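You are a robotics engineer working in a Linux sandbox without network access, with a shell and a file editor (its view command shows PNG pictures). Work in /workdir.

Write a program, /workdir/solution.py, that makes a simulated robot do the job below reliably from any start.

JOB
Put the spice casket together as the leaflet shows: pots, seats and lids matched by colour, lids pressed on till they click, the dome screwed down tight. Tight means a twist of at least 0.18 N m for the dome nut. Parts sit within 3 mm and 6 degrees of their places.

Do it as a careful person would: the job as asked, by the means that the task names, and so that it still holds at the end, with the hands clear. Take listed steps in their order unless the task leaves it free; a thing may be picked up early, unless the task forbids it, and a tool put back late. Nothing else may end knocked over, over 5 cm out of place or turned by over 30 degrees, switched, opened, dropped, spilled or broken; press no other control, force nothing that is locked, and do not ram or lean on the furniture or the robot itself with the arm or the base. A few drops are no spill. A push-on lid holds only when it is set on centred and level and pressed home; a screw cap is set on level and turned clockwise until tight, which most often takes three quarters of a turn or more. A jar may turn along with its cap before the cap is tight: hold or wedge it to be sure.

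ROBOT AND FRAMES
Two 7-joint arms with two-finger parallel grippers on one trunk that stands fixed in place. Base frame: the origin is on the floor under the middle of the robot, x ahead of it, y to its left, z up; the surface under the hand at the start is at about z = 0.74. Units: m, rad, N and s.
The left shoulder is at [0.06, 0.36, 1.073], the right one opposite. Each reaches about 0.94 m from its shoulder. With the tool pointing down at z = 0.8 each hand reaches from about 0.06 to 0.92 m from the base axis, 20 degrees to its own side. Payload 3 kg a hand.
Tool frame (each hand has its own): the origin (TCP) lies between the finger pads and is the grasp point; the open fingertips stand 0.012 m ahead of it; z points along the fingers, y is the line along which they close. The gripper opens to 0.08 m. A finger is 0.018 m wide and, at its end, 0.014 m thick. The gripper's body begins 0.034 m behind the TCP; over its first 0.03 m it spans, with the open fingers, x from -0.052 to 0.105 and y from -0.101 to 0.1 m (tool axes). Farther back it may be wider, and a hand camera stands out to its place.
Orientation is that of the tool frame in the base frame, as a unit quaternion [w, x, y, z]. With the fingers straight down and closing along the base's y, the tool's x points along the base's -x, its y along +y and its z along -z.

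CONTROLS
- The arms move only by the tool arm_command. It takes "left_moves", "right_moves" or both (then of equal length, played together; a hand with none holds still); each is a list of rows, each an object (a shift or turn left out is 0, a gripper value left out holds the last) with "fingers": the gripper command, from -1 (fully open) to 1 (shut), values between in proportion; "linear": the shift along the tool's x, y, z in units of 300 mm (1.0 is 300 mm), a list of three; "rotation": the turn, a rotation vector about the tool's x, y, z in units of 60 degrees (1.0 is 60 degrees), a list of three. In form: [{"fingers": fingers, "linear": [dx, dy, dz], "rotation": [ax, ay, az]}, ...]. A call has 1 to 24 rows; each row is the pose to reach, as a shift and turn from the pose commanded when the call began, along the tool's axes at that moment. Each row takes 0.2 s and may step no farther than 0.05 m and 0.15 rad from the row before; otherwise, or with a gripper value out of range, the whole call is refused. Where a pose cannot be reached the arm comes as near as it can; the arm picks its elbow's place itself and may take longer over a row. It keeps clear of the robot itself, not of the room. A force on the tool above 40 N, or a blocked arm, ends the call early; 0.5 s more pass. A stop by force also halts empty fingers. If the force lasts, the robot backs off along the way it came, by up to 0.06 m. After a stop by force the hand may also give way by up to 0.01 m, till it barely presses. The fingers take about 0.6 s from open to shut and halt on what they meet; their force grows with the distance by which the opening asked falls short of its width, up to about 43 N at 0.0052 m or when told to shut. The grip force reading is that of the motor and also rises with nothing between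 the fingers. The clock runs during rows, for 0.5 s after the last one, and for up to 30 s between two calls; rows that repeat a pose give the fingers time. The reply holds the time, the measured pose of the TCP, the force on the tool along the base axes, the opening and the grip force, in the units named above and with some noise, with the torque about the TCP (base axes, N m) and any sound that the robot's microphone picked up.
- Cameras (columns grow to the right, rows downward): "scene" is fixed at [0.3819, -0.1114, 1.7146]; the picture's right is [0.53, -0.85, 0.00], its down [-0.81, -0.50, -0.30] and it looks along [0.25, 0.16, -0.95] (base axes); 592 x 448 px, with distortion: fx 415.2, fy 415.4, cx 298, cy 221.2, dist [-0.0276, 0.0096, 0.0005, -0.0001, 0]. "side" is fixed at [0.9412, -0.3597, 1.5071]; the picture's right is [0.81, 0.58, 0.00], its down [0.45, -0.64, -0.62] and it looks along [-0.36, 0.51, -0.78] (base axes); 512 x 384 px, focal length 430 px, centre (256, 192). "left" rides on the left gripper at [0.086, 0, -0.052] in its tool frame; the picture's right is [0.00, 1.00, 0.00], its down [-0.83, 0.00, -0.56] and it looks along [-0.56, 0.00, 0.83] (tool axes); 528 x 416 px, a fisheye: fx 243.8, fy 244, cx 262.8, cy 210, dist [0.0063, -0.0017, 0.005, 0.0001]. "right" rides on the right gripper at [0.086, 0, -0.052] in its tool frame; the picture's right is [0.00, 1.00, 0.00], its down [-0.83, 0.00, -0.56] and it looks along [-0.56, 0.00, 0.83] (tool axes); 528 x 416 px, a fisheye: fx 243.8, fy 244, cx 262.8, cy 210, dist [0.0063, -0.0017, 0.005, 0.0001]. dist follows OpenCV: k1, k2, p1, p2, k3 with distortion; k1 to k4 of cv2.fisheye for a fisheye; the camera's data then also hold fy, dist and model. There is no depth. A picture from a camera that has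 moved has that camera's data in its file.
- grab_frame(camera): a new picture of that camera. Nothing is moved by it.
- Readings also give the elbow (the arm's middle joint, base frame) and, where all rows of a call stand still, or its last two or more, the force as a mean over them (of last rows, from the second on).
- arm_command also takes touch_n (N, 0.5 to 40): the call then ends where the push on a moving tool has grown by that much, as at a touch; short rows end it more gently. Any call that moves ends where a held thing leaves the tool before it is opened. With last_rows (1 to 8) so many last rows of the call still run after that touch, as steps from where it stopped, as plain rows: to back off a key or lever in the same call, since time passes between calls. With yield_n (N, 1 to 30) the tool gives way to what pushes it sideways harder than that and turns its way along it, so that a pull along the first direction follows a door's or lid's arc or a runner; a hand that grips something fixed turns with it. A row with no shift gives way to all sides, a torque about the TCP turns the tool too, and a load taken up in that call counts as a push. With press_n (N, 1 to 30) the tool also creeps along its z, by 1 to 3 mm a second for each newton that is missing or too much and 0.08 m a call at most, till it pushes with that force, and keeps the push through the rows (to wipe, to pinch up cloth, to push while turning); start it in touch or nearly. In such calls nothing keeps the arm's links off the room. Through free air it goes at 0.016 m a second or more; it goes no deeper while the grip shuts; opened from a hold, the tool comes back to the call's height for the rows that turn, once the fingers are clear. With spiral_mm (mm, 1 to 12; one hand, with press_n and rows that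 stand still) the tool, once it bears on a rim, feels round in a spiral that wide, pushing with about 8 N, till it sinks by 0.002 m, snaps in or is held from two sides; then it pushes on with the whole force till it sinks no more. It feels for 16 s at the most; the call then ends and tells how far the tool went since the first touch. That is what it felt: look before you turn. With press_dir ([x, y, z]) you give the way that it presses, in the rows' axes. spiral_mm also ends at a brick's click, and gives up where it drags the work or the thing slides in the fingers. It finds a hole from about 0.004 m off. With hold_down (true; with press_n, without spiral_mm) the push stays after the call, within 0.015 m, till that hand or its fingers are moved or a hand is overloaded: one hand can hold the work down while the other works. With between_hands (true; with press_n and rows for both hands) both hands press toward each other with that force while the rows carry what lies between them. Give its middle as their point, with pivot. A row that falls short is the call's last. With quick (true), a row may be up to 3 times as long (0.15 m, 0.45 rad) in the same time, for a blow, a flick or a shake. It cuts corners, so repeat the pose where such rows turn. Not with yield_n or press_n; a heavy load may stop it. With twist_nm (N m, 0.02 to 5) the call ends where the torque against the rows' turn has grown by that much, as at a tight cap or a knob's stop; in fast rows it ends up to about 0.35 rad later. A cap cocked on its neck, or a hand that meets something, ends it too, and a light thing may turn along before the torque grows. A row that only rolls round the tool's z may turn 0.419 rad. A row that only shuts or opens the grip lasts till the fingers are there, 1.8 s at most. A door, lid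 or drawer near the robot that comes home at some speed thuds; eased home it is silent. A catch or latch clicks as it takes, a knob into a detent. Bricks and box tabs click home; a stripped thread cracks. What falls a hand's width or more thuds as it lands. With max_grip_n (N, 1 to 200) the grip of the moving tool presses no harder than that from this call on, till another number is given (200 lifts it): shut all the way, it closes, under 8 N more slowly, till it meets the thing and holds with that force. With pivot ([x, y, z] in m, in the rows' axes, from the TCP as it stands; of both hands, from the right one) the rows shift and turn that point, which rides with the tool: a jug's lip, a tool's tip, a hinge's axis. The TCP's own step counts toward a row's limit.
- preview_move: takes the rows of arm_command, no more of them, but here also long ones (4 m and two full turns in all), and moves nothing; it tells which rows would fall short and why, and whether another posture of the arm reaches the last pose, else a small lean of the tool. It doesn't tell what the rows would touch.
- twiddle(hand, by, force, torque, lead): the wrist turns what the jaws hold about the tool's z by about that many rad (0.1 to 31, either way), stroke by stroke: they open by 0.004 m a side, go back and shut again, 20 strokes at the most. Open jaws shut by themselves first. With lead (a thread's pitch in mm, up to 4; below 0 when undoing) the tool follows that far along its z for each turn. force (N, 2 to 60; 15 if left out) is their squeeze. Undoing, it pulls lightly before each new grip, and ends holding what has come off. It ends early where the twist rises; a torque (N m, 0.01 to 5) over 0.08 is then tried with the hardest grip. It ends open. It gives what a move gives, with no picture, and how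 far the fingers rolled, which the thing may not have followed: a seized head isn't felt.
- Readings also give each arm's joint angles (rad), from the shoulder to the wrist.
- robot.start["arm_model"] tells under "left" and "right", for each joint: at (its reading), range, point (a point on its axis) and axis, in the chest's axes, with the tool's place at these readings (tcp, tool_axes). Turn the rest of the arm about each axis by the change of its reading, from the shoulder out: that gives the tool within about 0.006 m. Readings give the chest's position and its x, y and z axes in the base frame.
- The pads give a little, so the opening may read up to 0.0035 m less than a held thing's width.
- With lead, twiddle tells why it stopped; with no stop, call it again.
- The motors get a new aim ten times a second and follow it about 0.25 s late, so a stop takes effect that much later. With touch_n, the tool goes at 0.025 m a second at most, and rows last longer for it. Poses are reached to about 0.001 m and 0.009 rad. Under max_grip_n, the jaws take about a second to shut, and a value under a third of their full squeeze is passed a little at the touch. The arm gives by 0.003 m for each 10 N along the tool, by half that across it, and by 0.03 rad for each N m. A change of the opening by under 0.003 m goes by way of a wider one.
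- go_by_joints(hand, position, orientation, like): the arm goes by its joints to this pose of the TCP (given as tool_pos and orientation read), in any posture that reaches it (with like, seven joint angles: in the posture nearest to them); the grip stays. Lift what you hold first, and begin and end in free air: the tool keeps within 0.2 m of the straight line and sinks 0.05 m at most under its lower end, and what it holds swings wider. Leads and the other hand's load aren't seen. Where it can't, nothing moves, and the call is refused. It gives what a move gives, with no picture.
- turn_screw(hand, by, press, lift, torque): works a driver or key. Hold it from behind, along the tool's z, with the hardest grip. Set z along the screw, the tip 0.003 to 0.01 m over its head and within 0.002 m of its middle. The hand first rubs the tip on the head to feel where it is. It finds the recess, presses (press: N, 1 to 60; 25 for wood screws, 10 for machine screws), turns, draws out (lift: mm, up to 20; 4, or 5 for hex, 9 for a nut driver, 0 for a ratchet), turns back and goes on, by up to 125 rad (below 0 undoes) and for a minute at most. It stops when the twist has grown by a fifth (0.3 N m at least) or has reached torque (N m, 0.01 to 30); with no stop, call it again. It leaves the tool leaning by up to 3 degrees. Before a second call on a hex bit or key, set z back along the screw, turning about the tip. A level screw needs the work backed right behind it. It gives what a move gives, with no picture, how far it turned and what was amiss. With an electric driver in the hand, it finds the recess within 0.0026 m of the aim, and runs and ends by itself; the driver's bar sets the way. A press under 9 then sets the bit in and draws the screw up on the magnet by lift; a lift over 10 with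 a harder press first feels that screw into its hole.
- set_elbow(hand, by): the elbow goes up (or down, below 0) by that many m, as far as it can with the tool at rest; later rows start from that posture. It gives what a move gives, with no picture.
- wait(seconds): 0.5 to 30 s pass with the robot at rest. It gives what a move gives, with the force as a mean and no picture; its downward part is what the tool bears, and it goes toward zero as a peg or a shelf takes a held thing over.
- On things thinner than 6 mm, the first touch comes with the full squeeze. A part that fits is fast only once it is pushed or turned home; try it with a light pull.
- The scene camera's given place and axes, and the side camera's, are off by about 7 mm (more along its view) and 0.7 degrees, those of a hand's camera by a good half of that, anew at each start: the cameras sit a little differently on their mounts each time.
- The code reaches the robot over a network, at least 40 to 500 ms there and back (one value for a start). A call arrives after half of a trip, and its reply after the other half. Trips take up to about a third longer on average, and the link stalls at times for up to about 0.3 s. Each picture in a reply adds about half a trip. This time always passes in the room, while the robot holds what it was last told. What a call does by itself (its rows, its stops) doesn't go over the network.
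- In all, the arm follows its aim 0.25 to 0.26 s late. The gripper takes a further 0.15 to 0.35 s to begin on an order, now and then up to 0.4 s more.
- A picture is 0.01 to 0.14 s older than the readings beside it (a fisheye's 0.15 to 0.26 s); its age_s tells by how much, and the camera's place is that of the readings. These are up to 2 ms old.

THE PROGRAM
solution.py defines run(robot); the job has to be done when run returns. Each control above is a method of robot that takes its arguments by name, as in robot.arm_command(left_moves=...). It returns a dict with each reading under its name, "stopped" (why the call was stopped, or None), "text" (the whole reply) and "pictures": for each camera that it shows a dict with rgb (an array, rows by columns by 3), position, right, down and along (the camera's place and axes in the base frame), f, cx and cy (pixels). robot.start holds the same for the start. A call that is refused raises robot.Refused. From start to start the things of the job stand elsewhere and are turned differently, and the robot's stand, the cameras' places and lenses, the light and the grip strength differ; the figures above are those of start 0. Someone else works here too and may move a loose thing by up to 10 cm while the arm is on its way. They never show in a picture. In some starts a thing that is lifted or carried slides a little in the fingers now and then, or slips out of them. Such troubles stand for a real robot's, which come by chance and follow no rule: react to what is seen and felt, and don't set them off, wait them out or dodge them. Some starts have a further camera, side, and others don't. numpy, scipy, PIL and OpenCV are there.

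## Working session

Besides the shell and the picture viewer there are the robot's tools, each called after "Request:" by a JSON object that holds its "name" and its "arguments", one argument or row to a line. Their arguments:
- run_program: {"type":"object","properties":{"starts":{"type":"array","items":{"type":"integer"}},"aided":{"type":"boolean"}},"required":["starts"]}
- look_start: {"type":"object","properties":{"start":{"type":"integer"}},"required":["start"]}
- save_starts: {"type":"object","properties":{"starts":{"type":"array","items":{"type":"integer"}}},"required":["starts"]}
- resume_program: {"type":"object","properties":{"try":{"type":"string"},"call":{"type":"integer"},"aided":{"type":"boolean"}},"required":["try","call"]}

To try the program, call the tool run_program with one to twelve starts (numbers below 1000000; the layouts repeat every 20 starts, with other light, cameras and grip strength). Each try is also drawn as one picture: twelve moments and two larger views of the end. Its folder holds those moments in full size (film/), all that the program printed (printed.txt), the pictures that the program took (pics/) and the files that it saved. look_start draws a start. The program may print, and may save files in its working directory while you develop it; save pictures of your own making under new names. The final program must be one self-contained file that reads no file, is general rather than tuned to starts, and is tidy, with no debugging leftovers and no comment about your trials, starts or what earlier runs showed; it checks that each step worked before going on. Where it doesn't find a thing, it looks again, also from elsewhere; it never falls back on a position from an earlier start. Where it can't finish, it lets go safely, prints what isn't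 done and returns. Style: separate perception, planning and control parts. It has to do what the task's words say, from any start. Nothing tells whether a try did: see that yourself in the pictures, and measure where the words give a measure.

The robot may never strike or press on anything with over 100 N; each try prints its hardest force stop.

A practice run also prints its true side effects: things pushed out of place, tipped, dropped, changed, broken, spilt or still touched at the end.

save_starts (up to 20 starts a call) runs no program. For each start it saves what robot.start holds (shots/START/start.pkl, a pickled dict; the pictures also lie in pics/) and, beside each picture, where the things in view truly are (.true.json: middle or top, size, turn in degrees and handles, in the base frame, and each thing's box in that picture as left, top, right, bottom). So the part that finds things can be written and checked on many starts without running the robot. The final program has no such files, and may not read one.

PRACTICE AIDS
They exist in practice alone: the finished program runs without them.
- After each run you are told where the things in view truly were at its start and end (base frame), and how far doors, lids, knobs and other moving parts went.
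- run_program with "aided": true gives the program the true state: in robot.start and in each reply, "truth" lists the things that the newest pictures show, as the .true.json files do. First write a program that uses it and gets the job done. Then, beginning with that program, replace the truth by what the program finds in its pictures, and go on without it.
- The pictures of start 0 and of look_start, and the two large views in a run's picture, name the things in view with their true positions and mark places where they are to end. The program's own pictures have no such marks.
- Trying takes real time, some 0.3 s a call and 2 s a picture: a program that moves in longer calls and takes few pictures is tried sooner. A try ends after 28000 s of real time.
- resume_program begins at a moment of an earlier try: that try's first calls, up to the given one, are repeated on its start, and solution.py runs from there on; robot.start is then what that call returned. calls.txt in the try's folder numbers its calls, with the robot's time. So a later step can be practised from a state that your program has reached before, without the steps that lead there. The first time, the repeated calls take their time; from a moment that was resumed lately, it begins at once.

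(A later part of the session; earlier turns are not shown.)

```bash
cd /workdir && cat src/d_act.py
```

```text
# ======================================================================================
# Control
# ======================================================================================

PATIENCE = 14       # tries in a row that may bring no progress


class Trouble(Exception):
    """A step did not go as planned."""


class OutOfReach(Trouble):
    """The arm cannot take the planned pose; nothing has moved."""


class Stuck(Trouble):
    """No next step was found."""


class Arm:
    """Moves one arm and reads its senses. All moves start from the measured pose."""

    def __init__(self, robot, readings, side):
        self.robot, self.readings, self.side = robot, readings, side
        self.reach = Reach(side, robot.start)
        self.calibration = None
        self.heard = ""

    def read(self, name):
        return np.array(self.readings[f"{self.side}_{name}"], float)

    @property
    def rise(self):
        return self.calibration.rise if self.calibration else 0.0

    @property
    def pose(self):
        axes = Rotation.from_quat(np.roll(self.read("orientation"), -1)).as_matrix()
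        return Pose(self.read("tool_pos") - UP * self.rise, axes)

    def _rows(self, poses, opening=None):
        place, axes = self.pose
        fingers = {} if opening is None else {"fingers": 1 - 2 * opening / FULL_OPENING}
        return {f"{self.side}_moves": [{"linear": ((pose.place - place) @ axes / 0.3).tolist(),
                                        "rotation": (rotvec(axes.T @ pose.axes) * 3 / np.pi).tolist(), **fingers}
                                       for pose in poses]}

    def _note(self, reply):
        self.readings.update(reply)
        self.heard += reply["text"].partition("heard")[2]
        return reply["stopped"]

    def send(self, poses, opening=None, **options):
        """Run up to 24 rows; gives the reason if they were stopped."""
        return self._note(self.robot.arm_command(**self._rows(poses, opening), **options))

    def can_follow(self, poses):
        chosen = np.unique(np.linspace(0, len(poses) - 1, 24).round().astype(int))
        return "fall short" not in self.robot.preview_move(**self._rows([poses[i] for i in chosen]))["text"]

    def follow(self, poses, opening=None):
        for first in range(0, len(poses), 24):
            part = poses[first:first + 24]
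            stopped = self.send(part, opening)
            if stopped:
                raise Trouble(f"the {self.side} arm was stopped: {stopped}")
            if np.linalg.norm(self.pose.place - part[-1].place) > 0.008:
                self.reach.refused.append(poses[-1])
                raise Trouble(f"the {self.side} arm fell short")

    def settle(self, goal, point=(0, 0, 0)):
        """Go straight to the goal and correct until this point of the tool is where it belongs."""
        for _ in range(3):
            self.follow(line(self.pose, goal, step=0.02) + [goal])
            miss = self.pose.shifted(point).place - goal.shifted(point).place
            if np.hypot(*miss[:2]) < 0.0007 and abs(miss[2]) < 0.0015 and turning(self.pose, goal) < 0.012:
                break

    def feel(self, shift, force, step=0.003):
        """Shift the tool slowly; tells whether it met something that pushed back with this force."""
        pose = self.pose
        step = max(step, np.linalg.norm(shift) / 23.5)
        return bool(self.send(line(pose, Pose(pose.place + shift, pose.axes), step=step), touch_n=force))

    def seek(self, force):
        """Press down and feel round in a small spiral until the held part sinks in."""
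        pose = self.pose
        self.send([pose] * 2, press_n=force, press_dir=(-UP @ pose.axes).tolist(), spiral_mm=4)

    def lift(self, height):
        self.follow(line(self.pose, self.pose.raised(height), step=0.02))

    def ease_off(self):
        """Take the arm's spring out of a downward push."""
        push = self.read("force")[2]
        if push > 2:
            self.send([self.pose.raised(0.0004 * (push - 1))])

    def open(self, opening):
        self.send([self.pose] * 2, opening)

    def shut(self):
        self.send([self.pose] * 2, 0.0, max_grip_n=200)

    def look(self):
        self._note(self.robot.wait(seconds=0.5))
        picture = self.robot.grab_frame(camera=self.side)["pictures"][self.side]
        view = View(picture, self.pose.raised(self.rise), float(self.read("width")))
        return view.develop(self.calibration) if self.calibration else view

    def spare_roll(self, way):
        """How far the last joint lets the tool turn about its z: clockwise from above for way 1, else back."""
        low, high = self.reach.roll_range
        roll = self.read("joint angles")[6]
        return (high - roll if way * self.reach.sign > 0 else roll - low) - 0.3

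    def roll(self, angle, step, pivot=None, **options):
        """Turn about the tool's z, by 24 steps at most; gives the reason if the turn was stopped."""
        pose = self.pose
        count = int(np.clip(np.ceil(abs(angle) / step), 1, 24))
        angles = np.sign(angle) * np.minimum(step * np.arange(1, count + 1), abs(angle))
        pivot = pose.place if pivot is None else pivot
        return self.send([pose.turned(turn(a * pose.axes[:, 2]), pivot) for a in angles], **options)

    def twiddle(self, angle, lead):
        """Turn a nut along its thread, stroke by stroke; gives the angle turned and the reason for a stop."""
        reply = self.robot.twiddle(hand=self.side, by=angle, force=20, torque=0.08, lead=np.sign(angle) * lead)
        return reply["fingers rolled"], self._note(reply)


class Assembler:
    """Does the job step by step, checks each step and tries again where one went wrong."""

    def __init__(self, robot):
        readings = dict(robot.start)
        self.arms = {side: Arm(robot, readings, side) for side in ("left", "right")}
        self.arm = None         # the arm at work; the other one is parked
        self.grip = None        # the part that it holds
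        self.dish_spot = None   # where the dish is to stand
        self.scene = self.planner = None
        self.refusal = robot.Refused

    # ------------------------------------------------------------ getting about

    def go(self, goal, opening=None, then=()):
        """Travel to the goal, if the arm can also do the poses that are to follow it."""
        arm = self.arm
        if self.planner:
            way = self.planner.way(arm.side, arm.pose, goal, max(opening or 0, arm.read("width")), self.grip)
        else:
            way = line(arm.pose, goal, arm.reach.twist(arm.pose, goal))
        if not arm.can_follow(way + list(then)):
            arm.reach.refused += [goal, *then]
            raise OutOfReach(f"the {arm.side} arm cannot get there")
        arm.follow(way, opening)

    def park(self):
        if self.arm:
            self.go(sided_pose(self.arm.side, *PARK), FULL_OPENING)
            self.arm = None

    def use(self, side):
        if self.arm is not self.arms[side]:
            self.park()
            self.arm = self.arms[side]

    # ------------------------------------------------------------ looking

    def views_from(self, poses):
        for pose in poses:
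            try:
                self.go(pose, FULL_OPENING)
            except OutOfReach:
                continue
            yield self.arm.look()

    def survey(self):
        """Find the board, calibrate both hand cameras and find everything on the table."""
        self.use("right")
        self.use("left")
        board, overviews = None, []
        for view in self.views_from(sided_pose("left", *row) for row in OVERVIEWS):
            overviews.append(view.develop(Calibration(np.zeros(6), 0.0, board_colour([view]))))
            board = find_board(overviews)
            if board:
                break
        else:
            raise Trouble("the work board is not to be seen")
        views = []
        for side, earlier in (("left", overviews), ("right", [])):
            self.use(side)
            own = earlier + list(self.views_from(survey_poses(side, self.arm.reach, board)))
            self.arm.calibration = calibrate(own)
            views += [view.develop(self.arm.calibration) for view in own]
        self.scene = Scene(find_board(views) or board)
        self.scene.observe(views)
        self.scene.clutter = find_clutter(views, self.scene.others(None), self.scene.board)
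        self.planner = Planner(self.scene, {side: arm.reach for side, arm in self.arms.items()})

    def look_for(self, names):
        """Look round, with one hand and then the other, until the places of these things are known."""
        first = self.arm.side if self.arm else "left"
        for side in sorted(self.arms, key=lambda side: side != first):
            if not set(names) & set(self.scene.missing()):
                return
            self.use(side)
            views = []
            for view in self.views_from(survey_poses(side, self.arm.reach, self.scene.board)):
                views.append(view)
                if len(views) % 2 == 0:
                    self.scene.observe(views)
                    if not set(names) & set(self.scene.missing()):
                        return
        raise Stuck("not found: " + ", ".join(set(names) & set(self.scene.missing())))

    def look_at(self, target, distance, unlike=None):
        """A list of one picture of the target, or of none if the arm gets to no viewpoint."""
        choice = self.planner.viewpoint(self.arm.side, target, distance, unlike)
        return list(self.views_from([choice.pose] if choice.pose else []))

    def look_while_holding(self, closely=None):
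        """Check the grip and the table in one picture."""
        view = self.arm.look()
        self.check_hold()
        self.grip = self.scene.regard_grip(view, self.grip)
        self.scene.observe([view], closely)
        return view

    # ------------------------------------------------------------ taking and putting down

    def holds(self, grip):
        return abs(self.arm.read("width") - grip.span) < 0.003

    def check_hold(self):
        if not self.holds(self.grip):
            raise Trouble(f"the {self.grip.name} has slipped from the fingers")

    def take(self, choice):
        """Look at the part from close by and take it; tells whether it was still where it was expected."""
        name, scene, hover = choice.grip.name, self.scene, hover_of(choice.pose)
        expected = scene.loose[name]
        self.use(choice.side)
        arm = self.arm
        views = self.look_at(expected.middle, 0.17, unlike=hover) if expected.tilt > 0.03 else []
        self.go(hover, choice.grip.span + LEEWAY, then=[choice.pose])
        scene.observe(views + [arm.look()], closely=name)
        thing = scene.loose.get(name)
        if not thing or np.linalg.norm(thing.middle - expected.middle) > 0.006 or angle_between(thing.axis, expected.axis) > 0.2:
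            return False

        goal = moved_with(choice.pose, expected, thing)
        arm.settle(goal.shifted([0, 0, -0.028]))
        if arm.feel(goal.place - arm.pose.place, 5, step=0.005):
            raise Trouble(f"the hand met something beside the {name}")
        arm.shut()
        if not self.holds(choice.grip):
            raise Trouble(f"the fingers did not close on the {name}")
        offset = arm.pose.grip_on(scene.loose.pop(name)).foot - choice.grip.foot
        self.grip = choice.grip.at(choice.grip.foot + offset * [1, 0, 1])     # the fingers have centred it
        scene.held = arm.pose.carrying(self.grip)
        return True

    def let_go(self):
        """Open the fingers and rise from the part; gives the part as it was left."""
        self.arm.ease_off()
        thing = self.arm.pose.carrying(self.grip)
        self.grip = self.scene.held = None
        self.arm.open(thing.span + LEEWAY)
        self.arm.lift(0.03)
        return thing

    def put_down(self, goal):
        """Lower the held part onto the board or the table, let go and see how it has come to rest."""
        arm, planned = self.arm, goal.carrying(self.grip)
        self.go(goal.raised(0.025), then=[goal])
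        self.look_while_holding()
        goal = moved_with(goal, goal.carrying(self.grip), planned)
        arm.settle(goal.raised(0.012))
        touched = arm.feel(-UP * 0.026, 4)
        self.check_hold()
        if not touched:
            arm.lift(0.02)
            raise Trouble(f"the {planned.name} did not come to stand")
        left = self.let_go()
        if left.tilt < 0.2:
            self.scene.loose[left.name] = left
        arm.lift(HOVER - 0.03)
        self.scene.observe([arm.look()], closely=left.name)

    def set_aside(self):
        if self.grip.kind == "dish":
            goal = poses_holding(self.grip, self.dish_spot, [0.0]).each()[0]
        else:
            goal = self.planner.resting_place(self.arm.side, self.grip, self.arm.pose).pose
        if not goal:
            raise Stuck(f"there is no room for the {self.grip.name}")
        self.put_down(goal)

    # ------------------------------------------------------------ putting a part in

    def line_up(self):
        """Bring the held part over the casket and look at both; gives the pose that puts it in, and its place."""
        name, scene, arm, view = self.grip.name, self.scene, self.arm, None
        for _ in range(8):
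            if "dish" not in scene.loose or self.planner.dish_spot() is not scene.loose["dish"]:
                raise Trouble("the dish is no longer where it was")
            choice = self.planner.placings(self.grip, near=arm.pose)[arm.side]
            if choice.cost > TOUCHING or view and scene.held.support < 0.6 * FOUND:
                raise Trouble(f"the {name} cannot be put in with this grip")
            lookout = lookout_of(choice.pose, self.grip.kind, scene.loose["dish"])
            if view and near(lookout, arm.pose):
                home = scene.home_of(name)
                pot = f"{self.grip.colour} pot"
                shift = scene.regard_fitted(pot, [view]).foot - scene.home_of(pot).foot if home.kind == "lid" else 0
                return Pose(choice.pose.place + shift, choice.pose.axes), home.at(home.foot + shift)
            try:
                self.go(lookout, then=[choice.pose.raised(0.1), choice.pose])
                view = self.look_while_holding(closely="dish")
            except OutOfReach:
                continue
        raise Trouble(f"no way was found to put the {name} in")

    def height_over(self, home):
        self.check_hold()
        return (self.arm.pose.carrying(self.grip).foot - home.foot)[2]

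    def lower_in(self, goal, home):
        """Lower the held part until it bears; tells whether it went in rather than onto an edge."""
        arm, handling = self.arm, HANDLING[self.grip.kind]
        drop = handling.entry - handling.bearing
        self.go(goal.raised(handling.entry + 0.02))
        arm.settle(goal.raised(handling.entry + 0.004), self.grip.foot)
        arm.feel(-UP * (drop + 0.012), 4)
        if self.height_over(home) - handling.bearing > min(drop / 2, 0.004) - 0.001:
            arm.seek(8)
            arm.ease_off()
        return -0.004 < self.height_over(home) - handling.bearing < min(drop / 2, 0.004)

    def press_home(self):
        """Press the lid until it clicks."""
        for force in (12, 16, 20):
            if "snap" not in self.arm.heard:
                self.arm.feel(-UP * 0.014, force, step=0.0015)
        return "snap" in self.arm.heard

    def regrip_nut(self, axis):
        """Open the fingers, wind the wrist back and stand the hand squarely over the nut again."""
        arm, level = self.arm, self.arm.pose.place[2]
        arm.open(self.grip.span + LEEWAY)
        if arm.spare_roll(1) < 1.5:
            arm.roll(-2, 0.38)
        arm.settle(Pose(np.r_[axis[:2], level], swing(arm.pose.axes[:, 2], -UP) @ arm.pose.axes))
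        arm.shut()
        self.grip = self.grip.at(self.grip.foot * [0, 0, 1], np.diag([1.0, -1.0, -1.0]))

    def screw_tight(self, home):
        """Start the nut, run it down the thread, and tighten it while pressing the casket to the table."""
        arm = self.arm
        arm.roll(np.clip(arm.spare_roll(1), 0.1, 2.4), 0.12, arm.pose.carrying(self.grip).foot, twist_nm=0.14, press_n=4)
        self.check_hold()
        arm.ease_off()
        self.regrip_nut(arm.pose.carrying(self.grip).foot)
        turned = 0
        while turned < 1.5 * THREAD_ANGLE:
            angle, stopped = arm.twiddle(31, THREAD_PITCH * 1000)
            turned += max(angle, 3)
            if stopped:
                break
        for twist in (0.30, 0.28, 0.26, 0.24):
            self.regrip_nut(arm.pose.place)
            self.check_hold()
            if "twist" in (arm.roll(0.9, 0.04, twist_nm=twist, press_n=10) or ""):
                return self.height_over(home) < 0.004
            arm.ease_off()
        return False

    def confirm(self, name, goal):
        """See that the part just let go sits in its place."""
        scene, kind = self.scene, Thing(name).kind
        scene.fitted.append(name)
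        self.go(lookout_of(goal, "pot", scene.loose["dish"]).raised(0.04 * (kind in ("dome", "nut"))))
        views = [self.arm.look()]
        if not scene.in_place(name, views):
            home = scene.home_of(name)
            if not scene.in_place(name, self.look_at(home.middle, 0.2, unlike=self.arm.pose) or views):
                scene.fitted.remove(name)
                raise Trouble(f"the {name} is not in its place")
        scene.observe(views, closely="dish")
        print(f"{name}: in place")

    def put_in(self):
        """Put the held part into its place in the casket."""
        name, kind, arm = self.grip.name, self.grip.kind, self.arm
        for _ in range(4):
            goal, home = self.line_up()
            arm.heard = ""
            done = self.lower_in(goal, home)
            if kind == "lid":
                done = "snap" in arm.heard or done and self.press_home()
            if done and kind == "nut":
                done = self.screw_tight(home)
            if done:
                self.let_go()
                return self.confirm(name, goal)
            arm.lift(HANDLING[kind].entry + 0.02)
        raise Trouble(f"the {name} does not go in")

    # ------------------------------------------------------------ the whole job

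    def advance(self):
        """Deal with one of the parts that are due, or with the dish if it has to be moved first."""
        names = self.scene.due()
        self.look_for(["dish", *names])
        self.dish_spot = self.planner.dish_spot()
        if self.dish_spot is not self.scene.loose["dish"]:
            names = ["dish"]
        side = self.arm.side if self.arm else None
        choice = min((self.planner.grasp(name, side) for name in names), key=lambda choice: choice.cost)
        if not choice.pose:
            raise Stuck("out of reach: " + ", ".join(names))
        if self.take(choice):
            self.put_in() if choice.direct else self.set_aside()

    def recover(self):
        """Get the hand empty and clear after a step that went wrong."""
        if self.grip and self.holds(self.grip):
            self.set_aside()
        elif self.arm:
            self.grip = self.scene.held = None
            if self.arm.pose.place[2] < TABLE + 0.16:
                self.arm.open(min(self.arm.read("width") + LEEWAY, FULL_OPENING))
                self.arm.lift(0.05)
            self.scene.observe([self.arm.look()])

    def assemble(self):
        """Go on until all parts are in, or until too many tries in a row have brought no progress."""
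        troubled, progress, patience = False, 0, PATIENCE
        while self.scene.due() and patience > 0:
            try:
                if troubled:
                    self.recover()
                    troubled = False
                self.advance()
            except OutOfReach:
                troubled = bool(self.grip)
                patience += 0.5
            except Stuck as trouble:
                print(f"stuck: {trouble}")
                patience -= PATIENCE / 2.5
                for arm in self.arms.values():
                    arm.reach.refused.clear()
            except (Trouble, self.refusal) as trouble:
                print(f"trouble: {trouble}")
                troubled = True
            patience -= 1
            if len(self.scene.fitted) > progress:
                progress, patience = len(self.scene.fitted), PATIENCE

    def run(self):
        self.survey()
        self.assemble()
        self.park()


def run(robot):
    Assembler(robot).run()
```

```bash
cd /workdir && cat src/c_plan.py
```

```text
# ======================================================================================
# Planning
# ======================================================================================

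@dataclass(frozen=True)
class Handling:
    """How one kind of part is held and put in. Heights count from its foot or from its place in the casket."""
    tip_level: float        # how far down a standing part the fingertips go
    width: float            # the part's width there
    rights_from: float      # the tilt from which it drops back onto its foot
    pitches: tuple = ()     # the angles between hand and part at which it can be put in
    lookout: tuple = ()     # where the dish lies in the tool's frame when the camera sees both it and the part
    entry: float = 0        # the height at which a part that is off centre meets an edge
    bearing: float = 0      # the height at which a centred part first bears
    waist: float = 0        # where a toppled part is held across its whole width
    end_hold: float = 0     # how far from its axis a toppled part is held by its ends


HANDLING = {"pot": Handling(0.022, 0.0437, 0.6, (-0.12, -0.25, 0.25, 0.35), (0.04, 0, 0.16), 0.007, 0, 0.022, 0.018),
            "lid": Handling(0.012, 0.0132, 1.0, (0, -0.2, 0.2, 0.35), (0.04, 0, 0.15), 0.007, 0.002, 0.007),
            "nut": Handling(0.004, 0.0275, 0.4, (0,), (0.005, 0, 0.17), 0.011, 0.0078, 0.012, 0.005),
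            "dome": Handling(0.075, 0.0292, 0.3, (0,), (0.125, 0, 0.215), 0.029, 0),
            "dish": Handling(0.076, 0.0078, 0.1)}
GRASP_PITCHES = (0, 0.12, -0.12, 0.2, -0.2, 0.25, -0.25, 0.35, -0.35, 0.55, -0.55)
MOST_PITCH = (-0.9, 0.5)    # of a hand near the floor: camera up, camera down
YAWS = np.arange(0, 2 * np.pi, np.pi / 24)
LEEWAY = 0.013              # how much wider than a part the fingers open
HOVER = 0.055               # how far back from a grasp the hand stops to look
RELAY_COST = 4.0            # of putting a part down on the way and taking it up again
TOUCHING = 20.0             # the cost of a pose in which the hand may brush something


def turning(a, b):
    """The angle between the attitudes of two poses."""
    return np.arccos(np.clip(((a.axes * b.axes).sum((-1, -2)) - 1) / 2, -1, 1))


def near(a, b):
    return (turning(a, b) < 0.2) & (np.linalg.norm(a.place - b.place, axis=-1) < 0.025)


class Reach:
    """What one arm can get to, from its link lengths and from the poses that it has refused."""
    WRIST_BACK, WRIST_ASIDE, UPPER_ARM, FOREARM, FOREARM_KINK = 0.207, 0.088, 0.327, 0.393, 0.211
    MOST_STRETCH = 0.705

    def __init__(self, side, start):
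        model = start["arm_model"][side]
        self.shoulder = start["chest position"] + np.array(model["point"][0]) @ np.array(start["chest axes"])
        self.least_bend, self.roll_range = model["range"][5][0], model["range"][6]
        self.sign = -1 if side == "left" else 1
        self.refused = []

    def posture(self, pose):
        """The distance from shoulder to wrist, the wrist's bend and the last joint's angle from its middle."""
        z = pose.axes[..., 2]
        out = pose.place - self.WRIST_BACK * z - self.shoulder
        aside = unit(out - (out * z).sum(-1, keepdims=True) * z)
        wrist = out - self.WRIST_ASIDE * aside
        stretch = np.linalg.norm(wrist, axis=-1)
        cosine = (stretch ** 2 + self.FOREARM ** 2 - self.UPPER_ARM ** 2) / (2 * stretch * self.FOREARM)
        forearm = np.arcsin(wrist[..., 2] / stretch) - np.arccos(np.clip(cosine, -1, 1)) - self.FOREARM_KINK
        bend = forearm - np.arctan2(z[..., 2], (z * heading(bearing(wrist))).sum(-1))
        roll = self.sign * np.arctan2((aside * pose.axes[..., 1]).sum(-1), -(aside * pose.axes[..., 0]).sum(-1))
        return stretch, bend, wrap(roll - np.mean(self.roll_range))

    def strain(self, pose):
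        """0 for an easy pose, a few for one near the arm's limits, infinite beyond them."""
        stretch, bend, roll = self.posture(pose)
        spare_roll = np.ptp(self.roll_range) / 2 - np.abs(roll)
        possible = (stretch < self.MOST_STRETCH) & (stretch > 0.2) & (bend > self.least_bend) & (spare_roll > -0.15)
        for refused in self.refused:
            possible &= ~near(pose, refused)
        strain = ramp(stretch, 0.66, self.MOST_STRETCH) ** 2 + ramp(bend, 0.25, -0.5) + 3 * ramp(spare_roll, 0.4, -0.15) ** 2
        return np.where(possible, strain, np.inf)

    def within(self, pose):
        """The pose, drawn toward the shoulder until the arm reaches it."""
        while self.posture(pose)[0] > 0.68:
            pose = Pose(pose.place - 0.01 * heading(bearing(pose.place - self.shoulder)), pose.axes)
        return pose

    def twist(self, start, goal):
        """The turn about the tool's z from start to goal that keeps the last joint within its range."""
        rest = (swing(start.axes[:, 2], goal.axes[:, 2]) @ start.axes).T @ goal.axes
        shortest = np.arctan2(rest[1, 0], rest[0, 0])
        wanted = self.sign * (self.posture(goal)[2] - self.posture(start)[2])
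        return shortest + 2 * np.pi * np.round((wanted - shortest) / (2 * np.pi))


def line(start, goal, twist=None, step=0.04, turn_step=0.12):
    """Poses along the straight way from start to goal, the start left out."""
    lean = swing(start.axes[:, 2], goal.axes[:, 2])
    if twist is None:
        twist = rotvec((lean @ start.axes).T @ goal.axes)[2]
    lean, way = rotvec(lean), goal.place - start.place
    count = int(np.ceil(max(np.linalg.norm(way) / step, np.hypot(twist, np.linalg.norm(lean)) / turn_step, 1)))
    return [Pose(start.place + share * way, turn(share * lean) @ start.axes @ turn(share * twist * UP))
            for share in np.arange(1, count + 1) / count]


def gaps(pose, boxes, points, board):
    """How far each box stays from the nearest of the points (0.02 at most), and from the floor."""
    low, high = boxes[:, 0, :, None].astype(np.float32), boxes[:, 1, :, None].astype(np.float32)
    local = (pose.axes.T @ points.T - (pose.place @ pose.axes)[:, None]).astype(np.float32)
    local = local.compress(((local > low.min(0) - 0.02) & (local < high.max(0) + 0.02)).all(0), axis=1)
    beside = np.maximum(low - local, local - high).max(1).min(1, initial=0.02)
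    corners = np.stack([boxes[:, corner, (0, 1, 2)] for corner in np.ndindex(2, 2, 2)]) @ pose.axes.T + pose.place
    return beside, (corners[..., 2] - board.floor(corners)).min()


def risk(beside, above):
    return 2 * np.exp(-beside / 0.003).sum() + TOUCHING * (beside.min() < 0.002) if above > 0.0015 else np.inf


def around(thing, points):
    """Those of the points that a hand at this thing can come near."""
    return points[np.linalg.norm(points - thing.middle, axis=1) < 0.25]


def top_grip(name, pitch):
    """The grip that results from taking a standing part at this pitch."""
    thing = Thing(name)
    handling = HANDLING[thing.kind]
    thing.span = handling.width
    height = handling.tip_level + 0.012 * np.cos(pitch) + 0.009 * abs(np.sin(pitch))
    return Pose(UP * height, hand_axes(0.0, pitch)).grip_on(thing)


def waist_grip(name, pitch):
    """The grip across a part's whole width, with the hand at any angle to its axis."""
    thing = Thing(name)
    thing.span = 2 * thing.radius
    return Pose(UP * HANDLING[thing.kind].waist, hand_axes(0.0, pitch)).shifted([0, 0, -0.005]).grip_on(thing)


def end_grips(name):
    """The grips on both ends of a part that lies on its side, good only for taking it elsewhere."""
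    thing = Thing(name)
    thing.span = thing.height
    beside = HANDLING[thing.kind].end_hold * np.array([-1.0, 0, 0])
    return [Pose(thing.middle + beside, turn([0, -np.pi / 2, 0]) @ hand_axes(yaw, 0)).grip_on(thing)
            for yaw in (-np.pi / 2, np.pi / 2)]


def pitch_of(grip):
    """The hand's pitch at which the held part is upright."""
    return np.arctan2(-grip.axis[0], 1e-6 - grip.axis[2])


def righting_cost(grip, pitch):
    """The cost of letting the part go with the hand at this pitch, which may leave it tilted or toppled."""
    tilt = angle_between(hand_axes(0.0, pitch) @ grip.axis, UP)
    return 3 * tilt + RELAY_COST * (tilt > HANDLING[grip.kind].rights_from)


def moved_with(pose, old, new):
    """The pose, carried along by the least motion that takes a thing from old to new."""
    turned = pose.turned(swing(old.axis, new.axis), old.middle)
    return Pose(turned.place + new.middle - old.middle, turned.axes)


def poses_holding(grip, thing, yaws=YAWS):
    """The tool's poses that bring the gripped part to where `thing` is, turned by each of the yaws."""
    axes = thing.axes @ turn(np.multiply.outer(yaws, UP)) @ grip.axes.T
    return Pose(thing.foot - axes @ grip.foot, axes)


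def hover_of(pose):
    return pose.shifted([0, 0, -HOVER])


def lookout_of(pose, kind, dish):
    return Pose(dish.foot - pose.axes @ HANDLING[kind].lookout, pose.axes)


@dataclass
class Choice:
    cost: float = np.inf
    side: str = None
    pose: Pose = None
    grip: Thing = None
    direct: bool = False        # whether the part can go into the casket without being put down


class Planner:
    """Chooses arms, grasps, resting places and ways from what the scene holds."""

    def __init__(self, scene, reaches):
        self.scene, self.reaches = scene, reaches

    def _best(self, poses, stopover, opening, points, extra=0, limit=np.inf):
        """For each arm, the cheapest pose under the limit; it also has to reach the stopover that goes with it."""
        lean = np.arccos(np.clip(-poses.axes[:, 2, 2], -1, 1))
        base = extra + np.where(lean < 1, lean, np.inf)
        boxes, risks, best = np.r_[finger_boxes(opening), BODY_BOXES], {}, {}
        for side, reach in self.reaches.items():
            cost = base + np.maximum(reach.strain(poses), reach.strain(stopover))
            best[side] = Choice(side=side)
            for i in np.argsort(cost):
                if cost[i] >= min(best[side].cost, limit):
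                    break
                pose = Pose(poses.place[i], poses.axes[i])
                if i not in risks:
                    risks[i] = risk(*gaps(pose, boxes, points, self.scene.board))
                if cost[i] + risks[i] < best[side].cost:
                    best[side] = Choice(cost[i] + risks[i], side, pose)
        return best

    def placings(self, grip, points=None, extra=0, near=None):
        """For each arm, the best pose for putting a part into the casket with this grip."""
        home = self.scene.home_of(grip.name)
        poses = poses_holding(grip, home)
        if near:
            extra = extra + 0.3 * np.sqrt(turning(poses, near))
        points = around(home, self.scene.obstacles(without=grip.name) if points is None else points)
        lookouts = lookout_of(poses, grip.kind, self.scene.loose["dish"])
        return self._best(poses, lookouts, grip.span + LEEWAY, points, extra)

    def grasp(self, name, active_side):
        """The best way to take a loose part, with an eye to how it can then be put in."""
        thing, points = self.scene.loose[name], self.scene.obstacles(without=name)
        handling = HANDLING[thing.kind]
        placings = {pitch: self.placings(top_grip(name, pitch), points, abs(pitch)) for pitch in handling.pitches}
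        relay = RELAY_COST + min((c.cost for by_side in placings.values() for c in by_side.values()), default=0)
        grips = [(top_grip(name, pitch), placings.get(pitch)) for pitch in GRASP_PITCHES]
        if handling.waist and thing.tilt > 0.5:
            grips += [(waist_grip(name, pitch), None) for pitch in np.arange(-3.1, 3.2, 0.1)]
            grips += [(grip, None) for grip in end_grips(name) if handling.end_hold]
        points, best = around(thing, points), Choice()
        for grip, placing in grips:
            poses = poses_holding(grip, thing)
            detour = relay + righting_cost(grip, np.clip(pitch_of(grip), *MOST_PITCH))
            onward = {side: min(placing[side].cost if placing else np.inf, detour) for side in self.reaches}
            limit = best.cost - min(onward.values())
            for side, take in self._best(poses, hover_of(poses), grip.span + LEEWAY, points, limit=limit).items():
                cost = take.cost + onward[side] + 0.3 * (side != active_side)
                if cost < best.cost and take.cost < TOUCHING:
                    best = Choice(cost, side, take.pose, grip, onward[side] < detour)
        return best

    def _floor_spots(self, thing, margin, step):
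        """Level spots for the thing on or near the board, and how far each is from everything else."""
        board = self.scene.board
        spots = board.surroundings(0.10, step).reshape(-1, 3)
        depth = board.depth(spots)
        spots = spots[(depth > margin) | (depth < -thing.radius - 0.003)]
        points = self.scene.obstacles(without=thing.name)
        points = points[points[:, 2] > TABLE + BOARD_THICKNESS + 0.001]
        return spots, cKDTree(points[:, :2]).query(spots[:, :2])[0] - thing.radius

    def resting_place(self, side, grip, now):
        """Where this arm can let go of the part it holds, upright if possible and easy to take on to the casket."""
        spots, room = self._floor_spots(grip, grip.radius + 0.012, 0.01)
        beside_edge = np.minimum(np.abs(self.scene.board.depth(spots)) - grip.radius, 0.03)
        taker = side
        if "dish" in self.scene.loose:
            usual = top_grip(grip.name, HANDLING[grip.kind].pitches[0])
            taker = min(self.placings(usual).values(), key=lambda choice: choice.cost).side
        own, takers = (self.reaches[s].posture(Pose(spots + UP * 0.03, hand_axes(0.0, 0)))[0] for s in (side, taker))
        cost = (4 * ramp(room, 0.09, 0) ** 2 + ramp(beside_edge, 0.03, 0) + 1.5 * np.linalg.norm(spots - now.place, axis=1)
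                + ramp(own, 0.66, 0.76) + 8 * ramp(takers, 0.65, 0.72) + np.where(room < 0.012, np.inf, 0))
        pitches = np.clip(pitch_of(grip), *MOST_PITCH) * np.linspace(1, 0.5, 6)
        axes = np.concatenate([hand_axes(YAWS, pitch) for pitch in pitches])
        extra = np.repeat([righting_cost(grip, pitch) for pitch in pitches], len(YAWS))
        underside = axes @ grip.middle * [1, 1, 0] + UP * (axes[:, 2] @ grip.surface(0.005).T).min(1)[:, None]
        points, best = self.scene.obstacles(), Choice()
        for i in np.argsort(cost)[:80:8]:
            poses = Pose(spots[i] - underside, axes)
            choice = self._best(poses, poses.raised(HOVER), grip.span + LEEWAY, around(grip.at(spots[i]), points),
                                extra + cost[i] + 0.1 * turning(poses, now), best.cost)[side]
            best = min(best, choice, key=lambda c: c.cost)
        return best

    def dish_spot(self):
        """The nearest place where the dish stands level and firm and an arm gets to all of its seats."""
        dish = self.scene.loose["dish"]

        def reached(spot):
            rim = Pose(spot + UP * 0.04 + SEAT_CIRCLE * heading(YAWS), hand_axes(0.0, 0))
            return any(reach.posture(rim)[0].max() < reach.MOST_STRETCH - 0.005 for reach in self.reaches.values())

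        firm = dish.tilt < 0.03 and not -dish.radius / 2 < self.scene.board.depth(dish.foot) < 0.030
        if firm and reached(dish.foot) or "dome" in self.scene.fitted:
            return dish
        spots, room = self._floor_spots(dish, 0.038, 0.003)
        spots = spots[room > 0.004]
        spots = spots[np.argsort(np.linalg.norm((spots - dish.foot)[:, :2], axis=1))]
        return next((dish.upright(spot) for spot in spots if reached(spot)), dish)

    def viewpoint(self, side, target, distance, unlike=None):
        """A pose from which this arm's camera looks at the target, if possible from another side than `unlike`."""
        axes = np.concatenate([hand_axes(YAWS, pitch) for pitch in (-0.3, 0, 0.3)])
        poses = Pose(target - axes @ (CAMERA_ALONG * distance + CAMERA_PLACE), axes)
        extra = 0
        if unlike is not None:
            apart = np.arccos(np.clip(axes @ CAMERA_ALONG @ (unlike.axes @ CAMERA_ALONG), -1, 1))
            extra = 4 * np.abs(apart - 0.7)
        return self._best(poses, poses, FULL_OPENING, self.scene.obstacles(), extra)[side]

    def way(self, side, start, goal, opening, grip=None):
        """Up, across at the lowest height that is clear, and down."""
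        boxes = np.r_[finger_boxes(opening), BODY_BOXES]
        if grip:
            shape = grip.surface(0.01)
            boxes = np.r_[boxes, [(shape.min(0), shape.max(0))]]
        twist, points = self.reaches[side].twist(start, goal), self.scene.obstacles()
        for height in min(start.place[2], goal.place[2]) + np.arange(0, 0.25, 0.015):
            first, last = (pose.raised(max(height - pose.place[2], 0)) for pose in (start, goal))
            found = (gaps(pose, boxes, points, self.scene.board) for pose in [first] + line(first, last, twist, 0.02))
            if all(beside.min() > 0.012 and above > 0.02 for beside, above in found):
                break
        up = line(start, first) if height > start.place[2] else []
        down = line(last, goal) if height > goal.place[2] else []
        return up + line(first, last, twist) + down


PARK = (0.40, 0.50, 1.08)
OVERVIEWS = [(0.50, 0.15, 1.08, 0.0, -0.3), (0.45, 0.35, 1.12, 0.0, 0.0), (0.45, -0.05, 1.12, 0.0, 0.0)]
SURVEY = [(-0.04, -0.18, 0.20, 1.3, -0.55), (0.01, -0.04, 0.17, 0.75, 0.35), (-0.08, 0.17, 0.18, 0.7, -0.55),
          (-0.18, -0.08, 0.17, 0.35, 0.25), (-0.08, -0.02, 0.17, -0.7, -0.55), (-0.01, 0.20, 0.18, -1.8, 0.3),
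          (-0.02, -0.06, 0.17, -1.9, 0.35), (0.0, 0.02, 0.24, -2.2, -0.5)]
SURVEY_ASIDE = {"left": 0.10, "right": -0.22}


def sided_pose(side, x, y, z, yaw=0.0, pitch=0.0):
    """A pose given for the left hand; the right hand gets its mirror image."""
    mirror = 1 if side == "left" else -1
    return Pose(np.array([x, mirror * y, z]), hand_axes(mirror * yaw, pitch))


def survey_poses(side, reach, board):
    """Poses over this arm's end of the board that look at it from many sides."""
    centre = board.centre + [0, SURVEY_ASIDE[side], 0]
    poses = [sided_pose(side, *row) for row in SURVEY]
    return [reach.within(Pose(centre + pose.place, pose.axes)) for pose in poses]
```

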